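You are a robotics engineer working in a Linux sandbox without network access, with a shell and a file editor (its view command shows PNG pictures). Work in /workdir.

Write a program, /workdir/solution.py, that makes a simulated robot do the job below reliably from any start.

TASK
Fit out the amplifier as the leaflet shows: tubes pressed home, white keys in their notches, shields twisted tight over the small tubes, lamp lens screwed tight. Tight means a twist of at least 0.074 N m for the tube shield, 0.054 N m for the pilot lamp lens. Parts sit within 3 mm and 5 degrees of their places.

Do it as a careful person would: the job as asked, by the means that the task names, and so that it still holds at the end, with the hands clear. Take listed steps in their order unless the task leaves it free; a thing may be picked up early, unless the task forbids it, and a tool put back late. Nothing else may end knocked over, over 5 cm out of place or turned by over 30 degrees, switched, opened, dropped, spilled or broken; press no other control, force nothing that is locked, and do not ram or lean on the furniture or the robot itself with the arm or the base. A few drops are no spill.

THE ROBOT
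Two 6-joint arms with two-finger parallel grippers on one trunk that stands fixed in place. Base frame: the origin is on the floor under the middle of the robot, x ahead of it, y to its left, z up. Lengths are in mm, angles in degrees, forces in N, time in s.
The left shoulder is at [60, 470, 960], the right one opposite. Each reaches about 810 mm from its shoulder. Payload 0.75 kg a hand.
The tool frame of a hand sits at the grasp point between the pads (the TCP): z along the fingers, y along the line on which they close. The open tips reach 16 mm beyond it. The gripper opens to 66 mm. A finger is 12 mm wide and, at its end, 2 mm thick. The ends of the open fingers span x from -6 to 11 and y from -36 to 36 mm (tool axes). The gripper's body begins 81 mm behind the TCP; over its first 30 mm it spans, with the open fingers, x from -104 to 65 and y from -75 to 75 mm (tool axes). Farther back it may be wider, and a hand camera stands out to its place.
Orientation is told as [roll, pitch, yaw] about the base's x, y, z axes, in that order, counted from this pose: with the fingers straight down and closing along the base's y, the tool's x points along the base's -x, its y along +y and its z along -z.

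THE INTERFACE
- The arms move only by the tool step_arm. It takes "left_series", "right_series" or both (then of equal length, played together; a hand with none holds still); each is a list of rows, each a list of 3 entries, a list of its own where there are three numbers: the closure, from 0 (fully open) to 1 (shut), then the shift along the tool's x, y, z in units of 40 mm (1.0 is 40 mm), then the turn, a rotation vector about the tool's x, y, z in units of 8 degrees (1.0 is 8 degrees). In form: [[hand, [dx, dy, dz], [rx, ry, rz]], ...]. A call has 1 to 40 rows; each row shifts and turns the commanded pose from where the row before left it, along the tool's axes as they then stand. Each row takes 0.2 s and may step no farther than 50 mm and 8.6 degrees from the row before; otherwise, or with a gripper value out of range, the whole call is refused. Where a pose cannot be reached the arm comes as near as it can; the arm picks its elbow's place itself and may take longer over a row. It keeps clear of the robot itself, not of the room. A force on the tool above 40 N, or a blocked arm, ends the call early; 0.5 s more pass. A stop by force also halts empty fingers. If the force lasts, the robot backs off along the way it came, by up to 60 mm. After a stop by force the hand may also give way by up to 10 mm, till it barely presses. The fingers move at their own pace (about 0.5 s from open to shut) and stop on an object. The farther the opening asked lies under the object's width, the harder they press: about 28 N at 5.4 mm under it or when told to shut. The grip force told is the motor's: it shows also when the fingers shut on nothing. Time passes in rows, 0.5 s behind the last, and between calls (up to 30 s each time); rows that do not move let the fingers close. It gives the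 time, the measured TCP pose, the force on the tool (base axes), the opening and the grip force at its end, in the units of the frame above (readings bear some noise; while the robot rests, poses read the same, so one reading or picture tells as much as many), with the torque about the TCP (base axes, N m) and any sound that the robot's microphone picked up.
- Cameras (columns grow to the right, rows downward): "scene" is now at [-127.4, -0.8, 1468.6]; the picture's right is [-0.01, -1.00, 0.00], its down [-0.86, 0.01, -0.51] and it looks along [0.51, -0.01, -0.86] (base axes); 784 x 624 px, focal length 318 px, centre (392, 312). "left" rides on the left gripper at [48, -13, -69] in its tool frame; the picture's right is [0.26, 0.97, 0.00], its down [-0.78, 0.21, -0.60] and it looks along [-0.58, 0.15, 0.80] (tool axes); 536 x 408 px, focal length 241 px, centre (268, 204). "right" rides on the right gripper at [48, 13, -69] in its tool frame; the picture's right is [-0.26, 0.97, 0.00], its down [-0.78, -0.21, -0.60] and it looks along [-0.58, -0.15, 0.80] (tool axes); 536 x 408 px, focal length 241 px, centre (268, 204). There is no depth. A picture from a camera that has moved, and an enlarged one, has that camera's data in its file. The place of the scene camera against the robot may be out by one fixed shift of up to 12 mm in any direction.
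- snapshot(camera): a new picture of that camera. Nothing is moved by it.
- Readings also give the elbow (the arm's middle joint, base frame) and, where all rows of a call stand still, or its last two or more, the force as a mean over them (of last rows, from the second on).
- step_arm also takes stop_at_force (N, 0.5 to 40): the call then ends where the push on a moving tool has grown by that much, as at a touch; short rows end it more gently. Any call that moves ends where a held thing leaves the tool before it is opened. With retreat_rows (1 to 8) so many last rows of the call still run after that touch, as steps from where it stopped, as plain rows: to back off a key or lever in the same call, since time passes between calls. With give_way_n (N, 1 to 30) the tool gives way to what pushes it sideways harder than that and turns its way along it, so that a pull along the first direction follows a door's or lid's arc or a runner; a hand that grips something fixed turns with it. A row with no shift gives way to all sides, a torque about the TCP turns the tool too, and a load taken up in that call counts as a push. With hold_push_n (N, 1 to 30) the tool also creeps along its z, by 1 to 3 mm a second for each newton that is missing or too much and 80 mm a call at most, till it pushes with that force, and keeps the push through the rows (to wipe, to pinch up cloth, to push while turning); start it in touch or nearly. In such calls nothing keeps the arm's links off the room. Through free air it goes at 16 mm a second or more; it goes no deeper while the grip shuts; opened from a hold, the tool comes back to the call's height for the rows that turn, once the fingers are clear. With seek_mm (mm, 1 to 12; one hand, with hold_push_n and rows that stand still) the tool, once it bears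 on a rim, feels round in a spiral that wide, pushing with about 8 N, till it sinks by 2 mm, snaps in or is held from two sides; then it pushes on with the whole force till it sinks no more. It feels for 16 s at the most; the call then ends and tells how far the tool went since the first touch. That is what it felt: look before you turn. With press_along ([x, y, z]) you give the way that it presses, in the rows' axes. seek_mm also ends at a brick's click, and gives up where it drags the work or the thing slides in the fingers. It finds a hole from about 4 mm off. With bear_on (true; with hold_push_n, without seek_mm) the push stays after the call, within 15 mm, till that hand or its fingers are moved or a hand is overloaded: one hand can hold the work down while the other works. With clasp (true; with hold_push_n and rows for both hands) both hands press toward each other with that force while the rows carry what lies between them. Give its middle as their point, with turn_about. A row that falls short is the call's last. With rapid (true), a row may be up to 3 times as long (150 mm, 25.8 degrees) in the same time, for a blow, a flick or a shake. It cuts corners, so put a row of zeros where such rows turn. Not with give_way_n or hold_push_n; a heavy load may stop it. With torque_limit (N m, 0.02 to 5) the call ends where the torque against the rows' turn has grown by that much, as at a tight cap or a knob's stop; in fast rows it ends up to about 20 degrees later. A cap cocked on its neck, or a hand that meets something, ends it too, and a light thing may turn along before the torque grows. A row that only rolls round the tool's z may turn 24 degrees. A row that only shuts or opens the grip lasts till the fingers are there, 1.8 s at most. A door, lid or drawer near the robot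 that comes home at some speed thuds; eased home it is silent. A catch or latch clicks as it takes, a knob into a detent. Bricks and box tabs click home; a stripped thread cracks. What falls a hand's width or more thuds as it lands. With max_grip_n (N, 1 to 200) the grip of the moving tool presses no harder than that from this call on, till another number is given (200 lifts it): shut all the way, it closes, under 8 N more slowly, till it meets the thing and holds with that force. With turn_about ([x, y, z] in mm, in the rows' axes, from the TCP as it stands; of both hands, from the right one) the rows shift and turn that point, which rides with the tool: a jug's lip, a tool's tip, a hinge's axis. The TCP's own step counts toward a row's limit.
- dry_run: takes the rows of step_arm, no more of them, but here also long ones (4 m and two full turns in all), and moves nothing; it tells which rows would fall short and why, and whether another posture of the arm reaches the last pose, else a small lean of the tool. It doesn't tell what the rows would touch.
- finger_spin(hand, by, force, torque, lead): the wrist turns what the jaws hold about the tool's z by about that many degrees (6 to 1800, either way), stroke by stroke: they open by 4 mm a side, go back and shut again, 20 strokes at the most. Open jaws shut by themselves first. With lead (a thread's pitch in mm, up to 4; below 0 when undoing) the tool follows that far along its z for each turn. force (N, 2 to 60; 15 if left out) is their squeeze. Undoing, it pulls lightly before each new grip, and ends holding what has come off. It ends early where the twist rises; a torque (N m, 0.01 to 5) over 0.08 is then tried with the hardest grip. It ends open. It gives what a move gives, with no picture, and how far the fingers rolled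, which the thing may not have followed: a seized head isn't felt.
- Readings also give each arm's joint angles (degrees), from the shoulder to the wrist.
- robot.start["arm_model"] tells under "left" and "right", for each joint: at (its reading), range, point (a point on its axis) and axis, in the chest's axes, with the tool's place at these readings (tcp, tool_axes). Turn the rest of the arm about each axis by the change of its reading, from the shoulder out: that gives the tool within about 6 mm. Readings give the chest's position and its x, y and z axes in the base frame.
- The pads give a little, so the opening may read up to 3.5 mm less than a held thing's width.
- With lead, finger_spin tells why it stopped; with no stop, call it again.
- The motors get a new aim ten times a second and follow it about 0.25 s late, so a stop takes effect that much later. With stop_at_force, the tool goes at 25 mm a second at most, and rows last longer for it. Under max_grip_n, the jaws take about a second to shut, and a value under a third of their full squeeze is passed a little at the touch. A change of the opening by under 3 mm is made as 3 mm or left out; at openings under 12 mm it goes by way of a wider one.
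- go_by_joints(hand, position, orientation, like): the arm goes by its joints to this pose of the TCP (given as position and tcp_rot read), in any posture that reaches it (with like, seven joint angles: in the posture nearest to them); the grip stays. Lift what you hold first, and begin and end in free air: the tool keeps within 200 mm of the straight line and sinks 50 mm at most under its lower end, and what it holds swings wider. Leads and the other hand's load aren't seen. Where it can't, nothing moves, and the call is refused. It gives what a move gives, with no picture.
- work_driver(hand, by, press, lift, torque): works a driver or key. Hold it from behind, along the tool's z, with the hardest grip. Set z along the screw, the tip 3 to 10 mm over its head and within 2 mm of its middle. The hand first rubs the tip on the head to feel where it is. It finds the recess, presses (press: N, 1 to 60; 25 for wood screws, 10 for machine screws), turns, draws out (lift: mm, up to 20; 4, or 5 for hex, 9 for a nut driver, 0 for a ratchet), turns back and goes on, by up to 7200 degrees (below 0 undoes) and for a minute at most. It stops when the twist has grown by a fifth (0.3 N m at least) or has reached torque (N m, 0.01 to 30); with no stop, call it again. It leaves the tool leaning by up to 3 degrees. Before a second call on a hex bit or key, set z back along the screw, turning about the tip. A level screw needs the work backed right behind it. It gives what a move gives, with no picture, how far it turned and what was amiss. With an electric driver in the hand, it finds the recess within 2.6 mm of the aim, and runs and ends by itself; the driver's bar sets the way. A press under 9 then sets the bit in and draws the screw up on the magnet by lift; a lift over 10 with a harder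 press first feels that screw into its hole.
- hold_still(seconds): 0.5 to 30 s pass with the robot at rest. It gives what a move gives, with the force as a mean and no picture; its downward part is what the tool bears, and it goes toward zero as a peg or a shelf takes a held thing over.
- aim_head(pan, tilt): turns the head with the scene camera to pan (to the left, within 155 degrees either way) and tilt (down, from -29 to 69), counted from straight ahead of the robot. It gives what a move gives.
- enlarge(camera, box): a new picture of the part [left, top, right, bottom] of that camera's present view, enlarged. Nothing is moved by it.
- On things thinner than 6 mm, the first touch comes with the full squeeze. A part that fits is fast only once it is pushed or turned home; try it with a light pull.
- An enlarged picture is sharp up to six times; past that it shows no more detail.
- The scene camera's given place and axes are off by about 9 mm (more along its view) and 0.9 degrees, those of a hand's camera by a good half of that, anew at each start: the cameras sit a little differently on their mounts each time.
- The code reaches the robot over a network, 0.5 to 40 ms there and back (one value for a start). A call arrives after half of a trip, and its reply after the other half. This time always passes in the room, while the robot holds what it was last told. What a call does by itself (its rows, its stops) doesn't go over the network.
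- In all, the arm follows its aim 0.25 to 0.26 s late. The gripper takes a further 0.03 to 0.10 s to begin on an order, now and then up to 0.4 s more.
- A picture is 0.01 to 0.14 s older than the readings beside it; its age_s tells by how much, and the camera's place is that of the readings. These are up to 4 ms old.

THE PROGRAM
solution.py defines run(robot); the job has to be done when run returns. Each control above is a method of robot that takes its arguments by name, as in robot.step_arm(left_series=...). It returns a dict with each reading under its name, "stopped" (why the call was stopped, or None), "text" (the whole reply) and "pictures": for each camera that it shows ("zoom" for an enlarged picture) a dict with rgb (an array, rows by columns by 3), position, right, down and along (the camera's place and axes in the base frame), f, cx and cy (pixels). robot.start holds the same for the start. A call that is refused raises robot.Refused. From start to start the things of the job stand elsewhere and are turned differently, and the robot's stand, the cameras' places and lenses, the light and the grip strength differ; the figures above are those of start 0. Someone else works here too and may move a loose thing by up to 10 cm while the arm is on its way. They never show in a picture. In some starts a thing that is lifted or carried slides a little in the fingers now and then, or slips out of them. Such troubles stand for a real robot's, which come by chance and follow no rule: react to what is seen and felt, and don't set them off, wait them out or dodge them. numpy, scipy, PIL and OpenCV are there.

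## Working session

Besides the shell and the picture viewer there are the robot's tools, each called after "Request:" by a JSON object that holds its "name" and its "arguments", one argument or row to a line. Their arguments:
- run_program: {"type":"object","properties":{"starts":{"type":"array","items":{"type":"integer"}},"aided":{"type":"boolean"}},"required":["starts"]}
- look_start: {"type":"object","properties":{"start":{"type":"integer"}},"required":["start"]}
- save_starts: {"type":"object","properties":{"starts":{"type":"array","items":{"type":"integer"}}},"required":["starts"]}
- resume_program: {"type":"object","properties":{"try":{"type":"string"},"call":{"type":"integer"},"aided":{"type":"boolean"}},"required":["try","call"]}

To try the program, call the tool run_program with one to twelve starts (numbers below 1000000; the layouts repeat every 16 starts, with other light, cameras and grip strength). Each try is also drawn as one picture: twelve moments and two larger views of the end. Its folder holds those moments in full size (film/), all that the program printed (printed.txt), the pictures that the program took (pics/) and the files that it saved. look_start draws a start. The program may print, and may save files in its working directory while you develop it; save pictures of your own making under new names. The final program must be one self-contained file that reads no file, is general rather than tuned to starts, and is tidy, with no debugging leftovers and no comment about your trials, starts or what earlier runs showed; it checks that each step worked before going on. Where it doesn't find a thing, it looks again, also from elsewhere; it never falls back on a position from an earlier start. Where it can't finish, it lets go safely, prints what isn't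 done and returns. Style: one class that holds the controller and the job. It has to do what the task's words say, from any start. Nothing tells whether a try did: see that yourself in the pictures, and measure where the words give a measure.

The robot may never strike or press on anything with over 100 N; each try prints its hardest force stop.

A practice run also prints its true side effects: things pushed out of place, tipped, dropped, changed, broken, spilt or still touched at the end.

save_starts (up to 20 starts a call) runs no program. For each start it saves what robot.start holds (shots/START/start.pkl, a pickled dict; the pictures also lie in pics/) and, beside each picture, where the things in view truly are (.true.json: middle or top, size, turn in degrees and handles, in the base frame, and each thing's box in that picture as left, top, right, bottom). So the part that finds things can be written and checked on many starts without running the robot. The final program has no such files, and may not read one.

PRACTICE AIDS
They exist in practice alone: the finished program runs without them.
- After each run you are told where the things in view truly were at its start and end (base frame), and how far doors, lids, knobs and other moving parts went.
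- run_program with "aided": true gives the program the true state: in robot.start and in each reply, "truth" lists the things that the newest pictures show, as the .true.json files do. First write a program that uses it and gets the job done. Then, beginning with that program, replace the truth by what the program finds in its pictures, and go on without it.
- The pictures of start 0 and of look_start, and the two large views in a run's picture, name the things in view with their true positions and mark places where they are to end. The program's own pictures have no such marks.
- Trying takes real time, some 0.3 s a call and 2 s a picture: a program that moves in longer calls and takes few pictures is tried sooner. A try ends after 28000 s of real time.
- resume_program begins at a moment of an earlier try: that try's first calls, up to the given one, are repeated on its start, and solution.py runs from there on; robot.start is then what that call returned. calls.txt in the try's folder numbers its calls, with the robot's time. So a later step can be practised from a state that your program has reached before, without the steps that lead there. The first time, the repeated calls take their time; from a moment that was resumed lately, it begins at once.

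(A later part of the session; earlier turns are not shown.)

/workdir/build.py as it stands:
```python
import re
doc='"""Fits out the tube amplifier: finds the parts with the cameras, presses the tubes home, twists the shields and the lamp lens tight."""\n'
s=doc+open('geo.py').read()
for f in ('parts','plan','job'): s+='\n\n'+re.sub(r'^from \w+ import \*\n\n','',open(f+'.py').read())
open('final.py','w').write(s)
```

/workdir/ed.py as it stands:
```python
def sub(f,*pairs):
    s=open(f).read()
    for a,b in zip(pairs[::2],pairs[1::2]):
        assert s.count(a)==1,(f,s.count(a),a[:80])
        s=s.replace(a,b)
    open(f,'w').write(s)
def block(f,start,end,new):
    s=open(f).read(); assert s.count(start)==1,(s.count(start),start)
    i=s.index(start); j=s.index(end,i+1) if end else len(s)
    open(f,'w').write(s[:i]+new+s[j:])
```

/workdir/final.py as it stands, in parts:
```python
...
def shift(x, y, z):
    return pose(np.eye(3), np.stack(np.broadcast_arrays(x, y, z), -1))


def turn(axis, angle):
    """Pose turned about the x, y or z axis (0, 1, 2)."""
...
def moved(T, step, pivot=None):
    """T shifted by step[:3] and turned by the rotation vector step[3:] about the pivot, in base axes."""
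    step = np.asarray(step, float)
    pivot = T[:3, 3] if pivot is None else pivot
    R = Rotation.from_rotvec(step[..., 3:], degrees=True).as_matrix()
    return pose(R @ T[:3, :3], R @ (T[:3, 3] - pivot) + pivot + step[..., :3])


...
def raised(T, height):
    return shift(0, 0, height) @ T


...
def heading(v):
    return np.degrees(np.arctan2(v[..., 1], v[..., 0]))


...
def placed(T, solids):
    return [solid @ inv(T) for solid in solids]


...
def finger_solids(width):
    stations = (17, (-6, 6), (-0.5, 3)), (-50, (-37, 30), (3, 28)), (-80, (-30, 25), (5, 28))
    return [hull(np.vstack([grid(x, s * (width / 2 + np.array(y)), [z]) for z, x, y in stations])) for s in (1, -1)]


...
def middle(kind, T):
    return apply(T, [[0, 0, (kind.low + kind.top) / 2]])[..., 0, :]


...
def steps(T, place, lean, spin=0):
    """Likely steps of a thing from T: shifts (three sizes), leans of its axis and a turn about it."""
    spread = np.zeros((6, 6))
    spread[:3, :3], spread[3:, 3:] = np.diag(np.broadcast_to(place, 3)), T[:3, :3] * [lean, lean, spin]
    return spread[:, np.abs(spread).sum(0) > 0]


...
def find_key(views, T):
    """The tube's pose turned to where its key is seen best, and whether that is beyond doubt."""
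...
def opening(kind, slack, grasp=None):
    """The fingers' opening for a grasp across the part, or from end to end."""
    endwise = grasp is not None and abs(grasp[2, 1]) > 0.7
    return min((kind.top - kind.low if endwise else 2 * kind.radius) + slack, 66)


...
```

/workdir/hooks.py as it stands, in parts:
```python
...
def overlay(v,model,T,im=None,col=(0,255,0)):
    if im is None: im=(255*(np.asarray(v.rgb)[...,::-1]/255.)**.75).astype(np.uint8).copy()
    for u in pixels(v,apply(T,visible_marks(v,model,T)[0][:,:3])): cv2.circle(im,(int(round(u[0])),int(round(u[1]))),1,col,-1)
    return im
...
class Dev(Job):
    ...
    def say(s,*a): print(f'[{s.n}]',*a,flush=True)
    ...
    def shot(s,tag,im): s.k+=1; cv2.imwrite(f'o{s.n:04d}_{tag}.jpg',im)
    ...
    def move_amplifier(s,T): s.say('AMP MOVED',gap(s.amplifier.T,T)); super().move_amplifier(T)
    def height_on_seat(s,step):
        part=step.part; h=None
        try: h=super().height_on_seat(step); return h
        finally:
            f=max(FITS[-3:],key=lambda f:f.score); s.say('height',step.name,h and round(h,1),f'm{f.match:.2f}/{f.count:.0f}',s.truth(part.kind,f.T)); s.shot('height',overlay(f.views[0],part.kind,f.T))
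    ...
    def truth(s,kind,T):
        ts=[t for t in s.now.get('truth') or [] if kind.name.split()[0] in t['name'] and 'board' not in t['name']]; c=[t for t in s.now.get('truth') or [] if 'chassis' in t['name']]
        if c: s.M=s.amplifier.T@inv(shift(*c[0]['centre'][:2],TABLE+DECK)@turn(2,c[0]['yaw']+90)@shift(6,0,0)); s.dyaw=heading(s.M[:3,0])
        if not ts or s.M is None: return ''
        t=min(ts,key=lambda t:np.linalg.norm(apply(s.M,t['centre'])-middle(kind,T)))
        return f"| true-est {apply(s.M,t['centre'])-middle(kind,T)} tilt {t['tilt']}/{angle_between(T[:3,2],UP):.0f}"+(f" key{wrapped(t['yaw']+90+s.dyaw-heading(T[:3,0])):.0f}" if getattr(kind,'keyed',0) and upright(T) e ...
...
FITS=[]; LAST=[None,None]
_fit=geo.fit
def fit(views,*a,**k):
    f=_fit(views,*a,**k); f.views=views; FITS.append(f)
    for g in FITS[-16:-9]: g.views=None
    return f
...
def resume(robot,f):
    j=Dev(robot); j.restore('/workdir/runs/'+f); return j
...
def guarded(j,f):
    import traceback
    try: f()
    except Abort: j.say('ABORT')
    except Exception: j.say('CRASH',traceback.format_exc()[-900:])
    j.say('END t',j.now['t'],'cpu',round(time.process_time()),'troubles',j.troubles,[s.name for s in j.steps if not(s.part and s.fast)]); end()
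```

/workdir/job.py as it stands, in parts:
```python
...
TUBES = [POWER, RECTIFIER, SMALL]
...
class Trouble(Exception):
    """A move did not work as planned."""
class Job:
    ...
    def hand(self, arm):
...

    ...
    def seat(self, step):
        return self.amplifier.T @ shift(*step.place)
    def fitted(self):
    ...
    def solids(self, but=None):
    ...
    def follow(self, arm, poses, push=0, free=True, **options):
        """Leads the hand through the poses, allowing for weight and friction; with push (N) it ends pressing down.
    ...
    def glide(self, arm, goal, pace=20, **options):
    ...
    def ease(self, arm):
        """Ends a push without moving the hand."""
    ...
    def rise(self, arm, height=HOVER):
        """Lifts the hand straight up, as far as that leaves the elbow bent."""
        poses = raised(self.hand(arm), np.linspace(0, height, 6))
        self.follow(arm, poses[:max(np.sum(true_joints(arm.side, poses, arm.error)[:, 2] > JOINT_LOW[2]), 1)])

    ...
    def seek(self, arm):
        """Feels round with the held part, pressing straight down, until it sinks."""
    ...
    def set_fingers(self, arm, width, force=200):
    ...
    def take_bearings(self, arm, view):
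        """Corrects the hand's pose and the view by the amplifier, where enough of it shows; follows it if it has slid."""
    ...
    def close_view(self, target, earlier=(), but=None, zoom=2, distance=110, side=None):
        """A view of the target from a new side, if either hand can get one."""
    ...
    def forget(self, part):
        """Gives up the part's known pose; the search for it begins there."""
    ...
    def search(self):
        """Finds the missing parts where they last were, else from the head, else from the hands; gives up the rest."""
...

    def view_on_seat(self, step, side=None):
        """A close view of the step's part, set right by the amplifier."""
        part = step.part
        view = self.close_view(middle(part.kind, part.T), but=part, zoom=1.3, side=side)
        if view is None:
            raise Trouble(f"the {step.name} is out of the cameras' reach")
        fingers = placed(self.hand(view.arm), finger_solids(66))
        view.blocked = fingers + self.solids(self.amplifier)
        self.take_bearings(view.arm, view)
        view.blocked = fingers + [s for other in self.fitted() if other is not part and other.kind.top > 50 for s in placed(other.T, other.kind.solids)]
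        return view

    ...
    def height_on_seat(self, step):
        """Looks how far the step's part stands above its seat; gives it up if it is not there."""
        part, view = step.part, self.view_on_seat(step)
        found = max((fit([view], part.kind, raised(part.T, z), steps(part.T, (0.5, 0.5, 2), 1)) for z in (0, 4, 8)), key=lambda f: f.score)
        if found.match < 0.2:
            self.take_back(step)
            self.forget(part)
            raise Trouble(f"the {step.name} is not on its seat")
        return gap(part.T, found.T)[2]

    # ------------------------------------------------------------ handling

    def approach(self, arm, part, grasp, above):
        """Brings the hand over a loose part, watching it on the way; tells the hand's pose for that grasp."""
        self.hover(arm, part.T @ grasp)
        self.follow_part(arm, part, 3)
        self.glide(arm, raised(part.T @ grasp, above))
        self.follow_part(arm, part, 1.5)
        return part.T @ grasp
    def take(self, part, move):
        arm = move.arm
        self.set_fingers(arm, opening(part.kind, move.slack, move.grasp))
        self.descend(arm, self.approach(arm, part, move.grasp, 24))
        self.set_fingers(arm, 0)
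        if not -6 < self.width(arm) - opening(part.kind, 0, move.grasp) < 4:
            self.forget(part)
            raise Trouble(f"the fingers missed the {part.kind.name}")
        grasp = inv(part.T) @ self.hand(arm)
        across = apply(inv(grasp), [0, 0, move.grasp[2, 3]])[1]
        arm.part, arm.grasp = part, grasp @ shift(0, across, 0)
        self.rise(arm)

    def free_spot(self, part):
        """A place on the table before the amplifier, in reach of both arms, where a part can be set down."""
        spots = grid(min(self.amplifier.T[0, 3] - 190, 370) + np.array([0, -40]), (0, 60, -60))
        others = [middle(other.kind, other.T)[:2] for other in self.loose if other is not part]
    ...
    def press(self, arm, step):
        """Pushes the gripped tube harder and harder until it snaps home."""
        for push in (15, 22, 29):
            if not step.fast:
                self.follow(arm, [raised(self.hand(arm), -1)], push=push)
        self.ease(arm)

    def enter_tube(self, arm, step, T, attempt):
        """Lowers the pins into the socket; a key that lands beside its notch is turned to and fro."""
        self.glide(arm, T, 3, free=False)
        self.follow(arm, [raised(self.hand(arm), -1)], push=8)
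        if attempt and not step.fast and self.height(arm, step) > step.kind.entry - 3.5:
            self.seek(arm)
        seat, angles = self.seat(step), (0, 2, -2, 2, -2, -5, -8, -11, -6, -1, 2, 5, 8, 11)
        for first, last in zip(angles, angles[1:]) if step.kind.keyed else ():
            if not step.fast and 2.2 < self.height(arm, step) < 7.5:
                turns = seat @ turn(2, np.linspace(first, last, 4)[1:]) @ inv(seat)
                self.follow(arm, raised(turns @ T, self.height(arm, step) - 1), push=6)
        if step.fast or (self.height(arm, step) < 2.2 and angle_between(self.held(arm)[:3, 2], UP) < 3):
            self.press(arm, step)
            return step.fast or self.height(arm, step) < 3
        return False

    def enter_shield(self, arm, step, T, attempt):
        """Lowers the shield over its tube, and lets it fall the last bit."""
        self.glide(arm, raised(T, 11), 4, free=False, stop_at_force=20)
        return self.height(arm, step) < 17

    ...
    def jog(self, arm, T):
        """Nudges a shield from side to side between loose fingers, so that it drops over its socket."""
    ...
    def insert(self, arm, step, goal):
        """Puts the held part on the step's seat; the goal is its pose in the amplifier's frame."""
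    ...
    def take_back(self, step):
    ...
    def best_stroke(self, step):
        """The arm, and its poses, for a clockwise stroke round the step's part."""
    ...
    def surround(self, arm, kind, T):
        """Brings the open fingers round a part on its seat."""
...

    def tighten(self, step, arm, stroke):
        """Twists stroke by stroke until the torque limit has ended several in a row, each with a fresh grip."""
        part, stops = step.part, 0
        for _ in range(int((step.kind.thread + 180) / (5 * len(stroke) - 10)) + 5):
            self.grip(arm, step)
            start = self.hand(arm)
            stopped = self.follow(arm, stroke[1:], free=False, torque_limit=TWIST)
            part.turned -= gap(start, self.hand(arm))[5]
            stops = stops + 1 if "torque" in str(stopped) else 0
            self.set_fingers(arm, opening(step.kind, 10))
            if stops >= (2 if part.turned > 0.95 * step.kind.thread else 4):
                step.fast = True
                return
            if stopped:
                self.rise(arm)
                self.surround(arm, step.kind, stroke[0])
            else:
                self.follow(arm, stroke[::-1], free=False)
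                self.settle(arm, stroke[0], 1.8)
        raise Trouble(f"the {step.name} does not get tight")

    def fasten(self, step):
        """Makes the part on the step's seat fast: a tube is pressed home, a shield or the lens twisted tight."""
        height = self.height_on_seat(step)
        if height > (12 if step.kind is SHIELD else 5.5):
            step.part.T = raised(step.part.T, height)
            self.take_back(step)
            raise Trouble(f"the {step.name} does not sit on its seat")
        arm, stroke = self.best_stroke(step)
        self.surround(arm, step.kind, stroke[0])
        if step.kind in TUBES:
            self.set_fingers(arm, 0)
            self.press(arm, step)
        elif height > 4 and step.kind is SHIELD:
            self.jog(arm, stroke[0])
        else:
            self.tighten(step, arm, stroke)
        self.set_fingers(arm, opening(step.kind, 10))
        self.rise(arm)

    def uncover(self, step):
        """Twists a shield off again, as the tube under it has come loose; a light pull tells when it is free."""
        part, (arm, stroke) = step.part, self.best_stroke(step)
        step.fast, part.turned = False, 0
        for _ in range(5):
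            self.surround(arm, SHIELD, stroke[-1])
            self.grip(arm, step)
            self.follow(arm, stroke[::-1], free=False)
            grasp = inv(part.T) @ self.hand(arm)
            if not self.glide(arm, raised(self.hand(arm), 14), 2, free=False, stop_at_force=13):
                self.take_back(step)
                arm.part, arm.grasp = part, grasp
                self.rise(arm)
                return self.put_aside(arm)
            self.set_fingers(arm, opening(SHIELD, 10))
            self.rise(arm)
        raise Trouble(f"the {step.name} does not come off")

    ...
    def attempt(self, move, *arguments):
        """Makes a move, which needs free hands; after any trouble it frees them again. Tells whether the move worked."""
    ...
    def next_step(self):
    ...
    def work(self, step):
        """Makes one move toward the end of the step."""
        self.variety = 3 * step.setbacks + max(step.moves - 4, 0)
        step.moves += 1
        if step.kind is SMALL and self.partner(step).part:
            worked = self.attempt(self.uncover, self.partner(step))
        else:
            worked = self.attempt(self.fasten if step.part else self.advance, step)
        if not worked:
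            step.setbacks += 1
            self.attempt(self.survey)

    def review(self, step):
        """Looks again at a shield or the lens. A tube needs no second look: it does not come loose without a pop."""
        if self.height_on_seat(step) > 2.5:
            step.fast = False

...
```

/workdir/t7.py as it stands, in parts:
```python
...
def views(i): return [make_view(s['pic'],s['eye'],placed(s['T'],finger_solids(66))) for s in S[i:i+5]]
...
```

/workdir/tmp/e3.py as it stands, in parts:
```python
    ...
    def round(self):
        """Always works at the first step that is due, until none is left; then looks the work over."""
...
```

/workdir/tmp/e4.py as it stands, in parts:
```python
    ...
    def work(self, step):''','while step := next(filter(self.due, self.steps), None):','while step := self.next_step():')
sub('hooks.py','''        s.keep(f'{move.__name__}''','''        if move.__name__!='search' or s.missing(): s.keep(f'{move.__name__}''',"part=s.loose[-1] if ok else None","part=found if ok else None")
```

View /workdir/tmp/m.png

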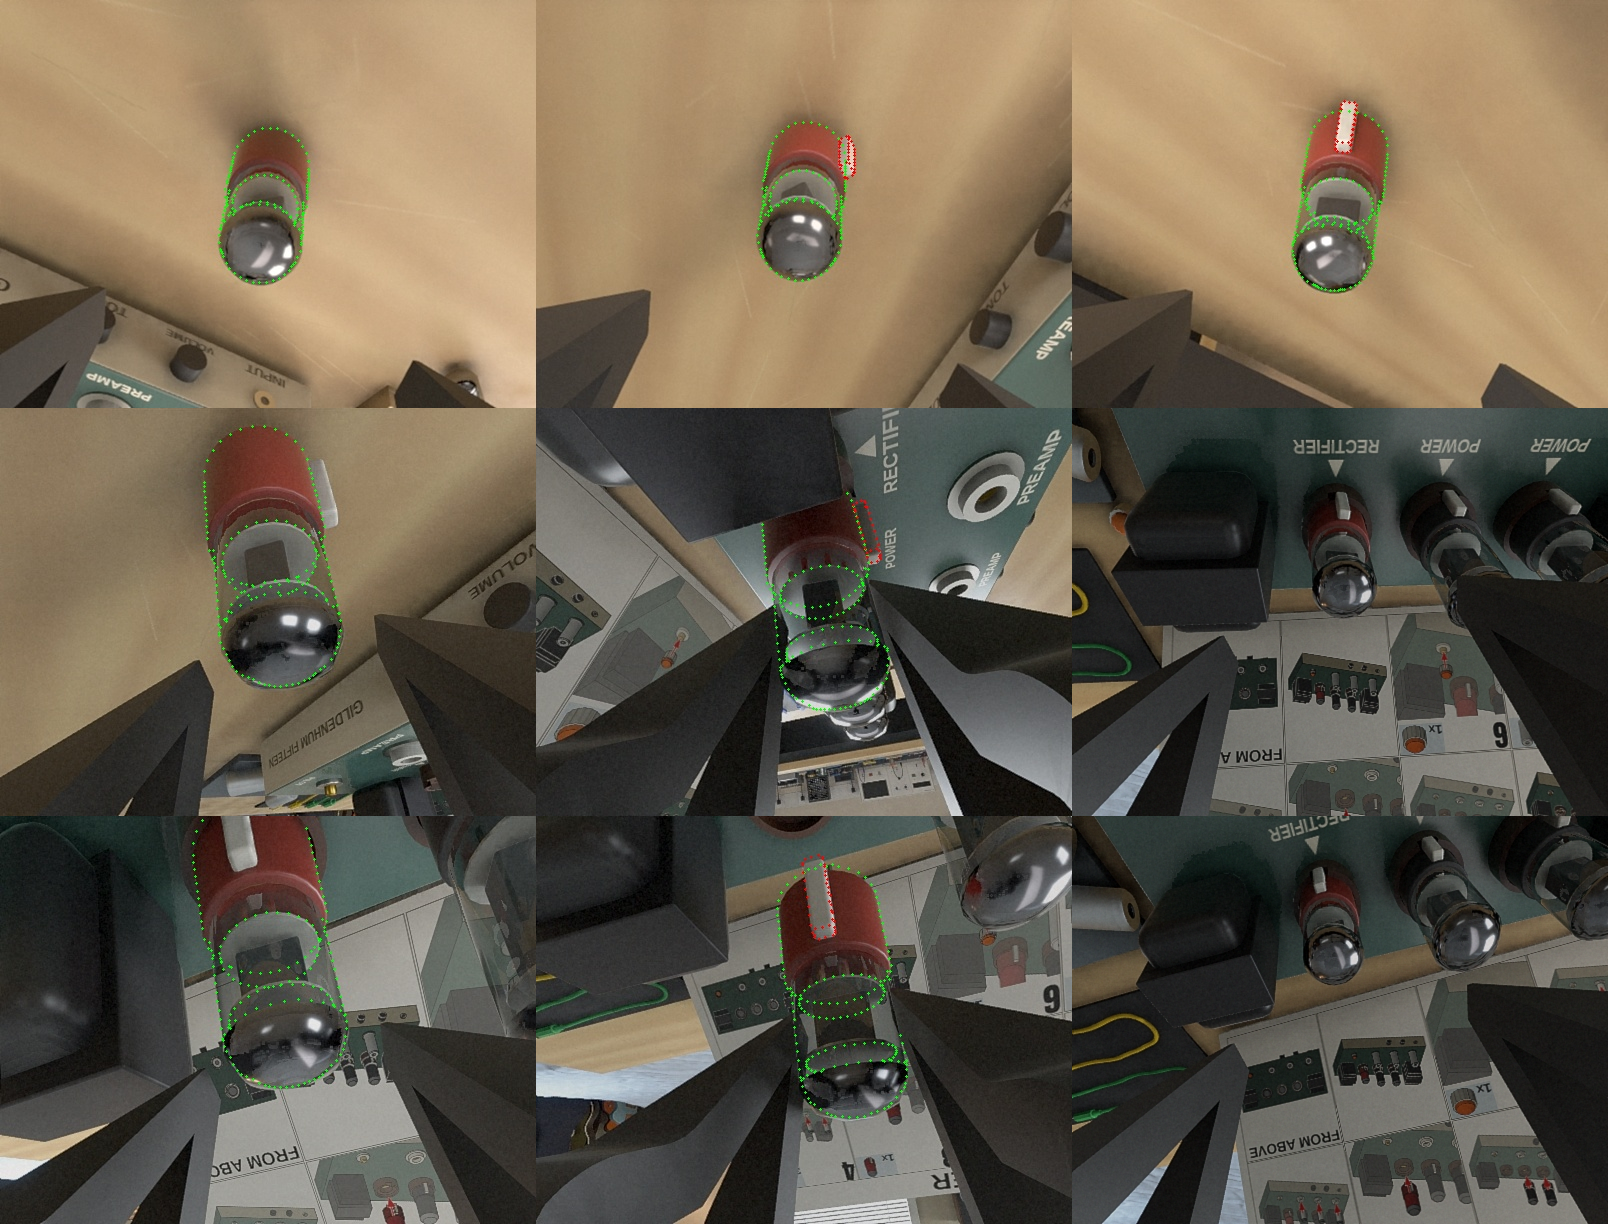

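```bash
cd /workdir && cat > tmp/ke.py <<'E'
import re,glob,collections
C=collections.Counter(); H=[]
for d in sorted(glob.glob('runs/04[2-9]_start*')+glob.glob('runs/05[06]_start*')):
    L=open(d+'/printed.txt').read().split('\n'); cur=None
    for l in L:
        if '] take ' in l or 'STATE' in l:
            if cur is not None and cur:
                C[' '.join(cur[:4])]+=1
            cur=[] if re.search(r'take (power|rect).*-> seat',l) else None
        if cur is not None and 'SNAP' not in cur:
            m=re.search(r' p(\d+) \[(.*?)\]',l)
            if m:
                v=list(map(float,m[2].split())); cur.append(f'p{m[1]}:'+('in' if v[2]<3.3 else 'rim' if v[2]<7.5 else 'top'))
                if len(cur)==1: H.append(round(v[2]))
            if 'snap' in l: cur.append('SNAP')
            if '  seek' in l: cur.append('seek')
for k,v in C.most_common(): print(v,k)
print(sorted(collections.Counter(H).items()))
E
./py tmp/ke.py; sed -n 286,308p job.py; ./py m.py 3 500 runs/056_start58/o0334_follow.jpg runs/056_start58/o0346_hold.jpg runs/056_start58/o0348_hold.jpg
```

```text
45 p0:in p8:in SNAP
26 p0:in SNAP
11 p0:in p8:in p15:in SNAP
4 p0:rim p8:rim SNAP
4 p0:top p8:top p0:top p8:top
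3 p0:rim p8:in SNAP
3 p0:rim p8:rim p6:in SNAP
2 p0:rim p8:rim p6:in p15:in
1 p0:top p8:rim p6:rim p6:rim
1 p0:top p8:top p0:rim p8:rim
1 p0:top p8:in SNAP
1 p0:top SNAP
1 p0:rim p8:rim p6:top p0:rim
1 SNAP
[(0, 6), (1, 39), (2, 33), (3, 4), (4, 5), (5, 6), (6, 2), (9, 3), (10, 2), (11, 3)]
        fingers = fit([view for view, _ in shots], finger_model(66), np.eye(4), np.diag([4, 4, 4, 0.4, 0.4, 0.4]), arm.mount[:3, 3])
        arm.mount = inv(fingers.T) @ arm.mount
        for view, q in shots + shots:
            if not any(q is known for known, _ in arm.sights):
                view.blocked = placed(true_pose(arm.side, q, arm.error), finger_solids(66))
                self.learn(arm, view, q)
        if len(arm.sights) < 4:
            raise Trouble(f"the {arm.side} hand's camera does not see the amplifier well")

    def move_amplifier(self, T):
        for part in self.fitted():
            part.T = T @ inv(self.amplifier.T) @ part.T
        self.amplifier.T = T

    def take_bearings(self, arm, view):
        """Corrects the hand's pose and the view by the amplifier, where enough of it shows; follows it if it has slid."""
        q, T = self.joints(arm), self.amplifier.T
        view.eye = true_pose(arm.side, q, arm.error) @ arm.mount
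        found = fit([view], AMPLIFIER, T, steps(T, (5, 5, 0), 0, 1.2), rounds=3)
        if found.count > 150 and found.match < 0.2 and view.eye[2, 3] > TABLE + DECK + 50:
            raise Trouble("the amplifier is no longer where it was")
        if found.count > 150 and found.match > 0.45 and np.linalg.norm(gap(T, found.T)[:2]) > 4:
            self.move_amplifier(found.T)
```

View /workdir/tmp/m.png

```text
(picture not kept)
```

```bash
cd /workdir && grep "learn" runs/056_start59/printed.txt | awk '{n=substr($1,2)+0; if(n>440&&n<570) print}' | cut -c1-100; cat > tmp/e6.py <<'E'
from ed import *
block('job.py','    def view_on_seat(self, step, side=None):','    # ------------------------------------------------------------ handling','''    def view_on_seat(self, step):
        """A close view of the step's part, from its key's side if it has one, set right by the amplifier."""
        part = step.part
        view = self.close_view(middle(part.kind, part.T), but=part, zoom=1.3, side=heading(-part.T[:3, 0]) if part.kind.keyed else None)
        if view is None:
            raise Trouble(f"the {step.name} is out of the cameras' reach")
        fingers = placed(self.hand(view.arm), finger_solids(66))
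        view.blocked = fingers + self.solids(self.amplifier)
        self.take_bearings(view.arm, view)
        tall = [other for other in self.fitted() if other is not part and other.kind.top > 50]
        view.blocked = fingers + [solid for other in tall for solid in placed(other.T, other.kind.solids)]
        return view

    def offset_on_seat(self, step):
        """Looks how high the step's part stands above its seat and how far its key is turned; gives it up if it is not there."""
        part, view = step.part, self.view_on_seat(step)
        spread = steps(part.T, (1, 1, 2), 2) if part.kind.keyed else steps(part.T, (0.5, 0.5, 2), 1)
        found = max((fit([view], part.kind, raised(part.T, z), spread) for z in (0, 4, 8)), key=lambda f: f.score)
        T, key_seen = find_key([view], found.T) if part.kind.keyed else (found.T, True)
        if found.match < 0.2 or not (key_seen or step.fast):
            self.take_back(step)
            self.forget(part)
            raise Trouble(f"the {step.name} is not on its seat")
        return gap(part.T, T)[[2, 5]]

''')
block('job.py','    def enter_tube(self, arm, step, T, attempt):','    def enter_shield(','''    def sunk(self, arm, step):
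        return step.fast or self.height(arm, step) < step.kind.entry - 3.5

    def enter_tube(self, arm, step, T, attempt):
        """Lowers the pins into the socket. A small tube is pressed home at once, a big one only after a look at its key."""
        self.glide(arm, T, 3, free=False)
        if not (step.kind.keyed and self.sunk(arm, step)):
            self.follow(arm, [raised(self.hand(arm), -1)], push=8)
        if attempt and not self.sunk(arm, step):
            self.seek(arm)
        if not self.sunk(arm, step):
            return False
        if not step.kind.keyed:
            self.press(arm, step)
        self.ease(arm)
        return True

''')
sub('job.py','''                self.follow(arm, [raised(self.hand(arm), -1)], push=push)
        self.ease(arm)
''','''                self.follow(arm, [raised(self.hand(arm), -1)], push=push)
''','for push in (15, 22, 29):','for push in (8, 15, 22, 29):','''        self.rise(arm)
        if step.kind.keyed:
            self.check_key(step)

''','''        self.rise(arm)

''','''        arm.part, arm.grasp = part, grasp @ shift(0, across, 0)
        self.rise(arm)
''','''        arm.part, arm.grasp = part, grasp @ shift(0, across, 0)
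        if self.rise(arm):
            arm.part = None
            raise Trouble(f"the {part.kind.name} is stuck")
''','''as far as that leaves the elbow bent."""''','''as far as that leaves the elbow bent; tells whether it was stopped."""''','''        self.follow(arm, poses[:max(''','''        return self.follow(arm, poses[:max(''',
'found.count > 150 and found.match > 0.45','found.count > 100 and found.match > 0.45',
'''        if self.height_on_seat(step) > 2.5:''','''        if self.offset_on_seat(step)[0] > 2.5:''',
'''        if not worked:
            step.setbacks += 1
''','''        if step.kind.keyed and step.part and step.fast:
            self.attempt(self.check_key, step)
        if not worked:
            step.setbacks += 1
''')
block('job.py','    def fasten(self, step):','    def uncover(','''    def fasten(self, step):
        """Makes the part on the step's seat fast: a tube is turned straight and pressed home, a shield or the lens twisted tight."""
        height, askew = self.offset_on_seat(step)
        if height > {SHIELD: 12, SMALL: 5.5, LENS: 5.5}.get(step.kind, 7.5) or abs(askew) > 25:
            step.part.T = raised(step.part.T, height) @ turn(2, askew)
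            self.take_back(step)
            raise Trouble(f"the {step.name} does not sit on its seat")
        arm, stroke = self.best_stroke(step)
        start = stroke[len(stroke) // 2 if step.kind in TUBES else 0]
        self.surround(arm, step.kind, start)
        if step.kind in TUBES:
            self.set_fingers(arm, 0)
            straight = moved(self.hand(arm), [0, 0, 0, 0, 0, -askew], self.seat(step)[:3, 3])
            self.glide(arm, straight, 8, free=False)
            self.press(arm, step)
            self.ease(arm)
        elif height > 4 and step.kind is SHIELD:
            self.jog(arm, start)
        else:
            self.tighten(step, arm, stroke)
        self.set_fingers(arm, opening(step.kind, 10))
        self.rise(arm)

    def check_key(self, step):
        """A tube that is home does not turn, so one that sits askew in its notch has to be fitted again."""
        askew = self.offset_on_seat(step)[1]
        if 5 < abs(askew) < 10:
            step.part.T = step.part.T @ turn(2, askew)
            self.take_back(step)

''')
block('hooks.py','    def height_on_seat(s,step):','    def tighten(','''    def offset_on_seat(s,step):
        part=step.part; h=None; n=len(FITS)
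        try: h=super().offset_on_seat(step); return h
        finally:
            fs=[f for f in FITS[n:] if getattr(f,'model',None) is part.kind]
            if fs:
                f=max(fs,key=lambda f:f.score); T=raised(part.T,h[0])@turn(2,h[1]) if h is not None else f.T
                s.say('key' if part.kind.keyed else 'height',step.name,h,step.fast,f'm{f.match:.2f}/{f.count:.0f}',gap(part.T,f.T)[[0,1,3,4]],s.truth(part.kind,T)); im=overlay(f.views[0],part.kind,f.T)
                if part.kind.keyed and h is not None: overlay(f.views[0],KEY,f.T@turn(2,h[1]-gap(part.T,f.T)[5]),im,(0,0,255))
                s.shot('height',im)
''')
sub('hooks.py','f=_fit(views,*a,**k); f.views=views;','f=_fit(views,*a,**k); f.views=views; f.model=a[0];')
E
./py tmp/e6.py && cat > solution.py <<'E'
import sys; sys.path.insert(0,'/workdir')
from hooks import *
def run(robot):
    j=resume(robot,'056_start59/state_420.pkl')
    def f():
        for s in j.steps: s.moves=s.setbacks=0
        while (step:=j.next_step()) and step is not j.steps[3]:
            j.work(step)
    guarded(j,f)
E
grep STATE runs/056_start59/printed.txt | sed -n 2,10p; grep STATE runs/056_start58/printed.txt | sed -n 2,8p
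```

```text
[445]   learn right m0.70 n259 [-0.2 -0.8 -0.6  0.   0.1 -0. ]
[447]   learn right m0.67 n140 [-0.5 -0.1 -0.4  0.1  0.   0.1]
[475]   learn right m0.37 n30 None
[477]   learn right m0.37 n80 None
[485]   learn right m0.32 n37 None
[487]   learn right m0.38 n72 None
[499]   learn right m0.37 n206 None
[512]   learn right m0.33 n48 None
[514]   learn right m0.29 n137 None
[524]   learn right m0.29 n103 None
[526]   learn right m0.26 n128 None
[64] STATE search  t=69 cpu=7
[221] STATE advance left power tube t=303 cpu=93
[262] STATE advance right power tube t=359 cpu=98
[306] STATE advance rectifier tube t=413 cpu=102
[326] STATE search  t=438 cpu=106
[374] STATE advance rectifier tube t=500 cpu=127
[398] STATE search  t=539 cpu=128
[420] STATE advance rectifier tube t=569 cpu=146
[462] STATE advance rectifier tube t=631 cpu=150
[66] STATE search  t=70 cpu=7
[234] STATE advance left power tube t=306 cpu=97
[282] STATE advance right power tube t=370 cpu=101
[306] STATE search  t=402 cpu=103
[328] STATE advance right power tube t=434 cpu=120
[361] STATE advance right power tube t=483 cpu=124
[399] STATE advance rectifier tube t=529 cpu=127
```

Request:
{"name": "resume_program", "arguments": {
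  "try": "056_start59",
  "call": 420,
  "aided": true
}}

```text
start 59: the program ran to its end; ended at 642 s after 55 calls; force stops 0; side effects: none; picture: runs/057_start59/film.png
truly, at the start (base frame, mm): amplifier chassis middle [520.0, -65.0, 801.0], turned -90.0 degrees; power tube middle [531.0, 314.0, 793.0], turned -50.0 degrees; power tube middle [532.0, 247.0, 793.0], turned -145.0 degrees; rectifier tube middle [585.0, 194.0, 755.0], turned 169.0 degrees; small glass tube middle [473.0, 315.0, 779.0], turned -90.0 degrees; small glass tube middle [473.0, 245.0, 779.0], turned -90.0 degrees; small glass tube middle [407.0, 173.0, 751.0], turned 149.0 degrees; tube shield middle [473.0, -290.0, 763.0], turned -48.0 degrees; tube shield middle [578.0, -418.0, 753.0], turned 0.0 degrees; tube shield middle [525.0, -290.0, 763.0], turned 161.0 degrees; pilot lamp lens middle [578.0, -268.0, 749.0], turned 27.0 degrees; tube holder middle [505.0, 245.0, 749.0], turned -90.0 degrees; shield board middle [505.0, -355.0, 744.0], turned -90.0 degrees; yellow patch lead middle [641.0, -410.0, 748.0]; red patch lead middle [642.0, 280.0, 748.0]; amplifier leaflet middle [761.0, -67.0, 873.0], turned -89.0 degrees
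truly, at the end (base frame, mm): amplifier chassis middle [520.0, -65.0, 801.0], turned -90.0 degrees; power tube middle [556.0, -65.0, 841.0], turned -91.0 degrees; power tube middle [556.0, -7.0, 841.0], turned -89.0 degrees; rectifier tube middle [556.0, -123.0, 835.0], turned -91.0 degrees; small glass tube middle [458.0, 310.0, 779.0], turned -93.0 degrees; small glass tube middle [455.0, 240.0, 779.0], turned -93.0 degrees; small glass tube middle [397.0, 179.0, 751.0], turned -31.0 degrees; tube shield middle [473.0, -290.0, 763.0], turned -48.0 degrees; tube shield middle [578.0, -418.0, 753.0], turned 0.0 degrees; tube shield middle [525.0, -290.0, 763.0], turned 161.0 degrees; pilot lamp lens middle [578.0, -268.0, 749.0], turned 27.0 degrees; amplifier leaflet middle [761.0, -67.0, 873.0], turned -89.0 degrees; shield board middle [505.0, -355.0, 744.0], turned -90.0 degrees; yellow patch lead middle [641.0, -410.0, 748.0]; green patch lead middle [719.0, -410.0, 748.0]; black cable mat middle [680.0, -435.0, 742.0], turned -90.0 degrees
72 70 [ 0.1  0.3  0.2 -0.1  0.3 -0. ] | true-est [-2.4 -1.4 -0.3] tilt 1/1 key-6
[443]   learn right m0.70 n258 [-0.2 -1.  -1.1  0.1  0.1  0.1]
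[445]   hold 49 49 53 [ 0.2  0.2  0.   0.  -0.4  0. ] | true-est [-2.7 -0.4  1.3] tilt 0/0 key-6
[445]   learn right m0.68 n121 [-0.3 -0.1 -0.2  0.   0.  -0. ]
[450]    p0 [ 0.4  0.1  2.  -0.2 -0.2  0.2] F[-6.  -2.1 -1.2] M[0.07, -0.11, -0.07] w27.4 g32.2
[451]    p0 [ 0.2 -0.   3.  -0.3 -0.1  0.2] F[-5.5 -2.4 -1.7] M[0.09, -0.15, -0.05] w27.4 g32.3
[453] STATE fasten rectifier tube t=614 cpu=4
[458] key rectifier tube [1.8 4.8] False m0.52/204 [ 0.9  1.2  0.9 -0.6] | true-est [-2.   0.  -0.1] tilt 0/0 key-2
[468]   heard: snap
[471] STATE check_key rectifier tube t=638 cpu=5
[475] key rectifier tube [ 1.3 -1.6] True m0.53/202 [ 0.4  0.  -0.1 -0.6] | true-est [-2.   0.  -0.6] tilt 0/0 key1
[475] END t 641.9 cpu 6 troubles 0 ['small tube 1', 'small tube 2', 'small tube 3', 'tube shield 1', 'tube shield 2', 'tube shield 3', 'pilot lamp lens']
.                                                                                                                                                                                                                                                                                                                                                                                                                                                                                                                                                                                                                                                                                                                                                                                                                                                                                                                                                                                                                                                                                                                                                                                                                                                                                                                                                                                                                                                                                                                                                            .
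```

```bash
cd /workdir && ls && wc -l geo.py parts.py plan.py job.py hooks.py stub.py build.py && cat solution.py && cat runs/057_start59/printed.txt | cut -c1-220 | head -120
```

```text
__pycache__
ba.py
ba2.py
bench.py
build.py
collect.py
ctl.py
data.py
dev.py
ds.py
ed.py
exp.py
final.py
gba.py
geo.py
gt.py
hooks.py
job.py
kin.py
lg.sh
m.py
mont.py
mot.py
old
parts.py
pics
plan.py
plt.py
py
rect.py
runs
selfcal.py
shots
show2.py
showlog.py
solution.py
start0
stub.py
sv.py
t1.py
t1b.py
t2.py
t3.py
t4.py
t5.py
t6.py
t7.py
thold.py
thold2.py
tin.py
tkey2.py
tkey3.py
tkey4.py
tl.py
tmap.py
tmp
tplan.py
tsv.py
tsv2.py
vis.py
   387 geo.py
   348 parts.py
   296 plan.py
   848 job.py
   149 hooks.py
     4 stub.py
     5 build.py
  2037 total
import sys; sys.path.insert(0,'/workdir')
from hooks import *
def run(robot):
    j=resume(robot,'056_start59/state_420.pkl')
    def f():
        for s in j.steps: s.moves=s.setbacks=0
        while (step:=j.next_step()) and step is not j.steps[3]:
            j.work(step)
    guarded(j,f)
[420] STATE advance rectifier tube t=569 cpu=1
[420] take rectifier right cost 3/7 depth2 beta30 camv slack14 -> seat
[429]   follow m0.55/121 [1.7 0.3 0.2] | true-est [ 0.   2.  -0.2] tilt 0/0 key-0
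[431]   follow m0.53/236 [-0.1  0.1 -0.5] | true-est [0.1 1.9 0.3] tilt 0/0 key-0
[435]   took F[-0.7 -4.3 -0.6] M[-0.04, -0.04, 0.02] w27.7 g33.0 [ 0.  -0.9 -3.1 -0.1 -0.3  0.1]
[443]   hold 75 72 70 [ 0.1  0.3  0.2 -0.1  0.3 -0. ] | true-est [-2.4 -1.4 -0.3] tilt 1/1 key-6
[443]   learn right m0.70 n258 [-0.2 -1.  -1.1  0.1  0.1  0.1]
[445]   hold 49 49 53 [ 0.2  0.2  0.   0.  -0.4  0. ] | true-est [-2.7 -0.4  1.3] tilt 0/0 key-6
[445]   learn right m0.68 n121 [-0.3 -0.1 -0.2  0.   0.  -0. ]
[450]    p0 [ 0.4  0.1  2.  -0.2 -0.2  0.2] F[-6.  -2.1 -1.2] M[0.07, -0.11, -0.07] w27.4 g32.2
[451]    p0 [ 0.2 -0.   3.  -0.3 -0.1  0.2] F[-5.5 -2.4 -1.7] M[0.09, -0.15, -0.05] w27.4 g32.3
[453] STATE fasten rectifier tube t=614 cpu=4
[458] key rectifier tube [1.8 4.8] False m0.52/204 [ 0.9  1.2  0.9 -0.6] | true-est [-2.   0.  -0.1] tilt 0/0 key-2
[468]   heard: snap
[471] STATE check_key rectifier tube t=638 cpu=5
[475] key rectifier tube [ 1.3 -1.6] True m0.53/202 [ 0.4  0.  -0.1 -0.6] | true-est [-2.   0.  -0.6] tilt 0/0 key1
[475] END t 641.9 cpu 6 troubles 0 ['small tube 1', 'small tube 2', 'small tube 3', 'tube shield 1', 'tube shield 2', 'tube shield 3', 'pilot lamp lens']
.                                                                                                                                                                                                                           
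```

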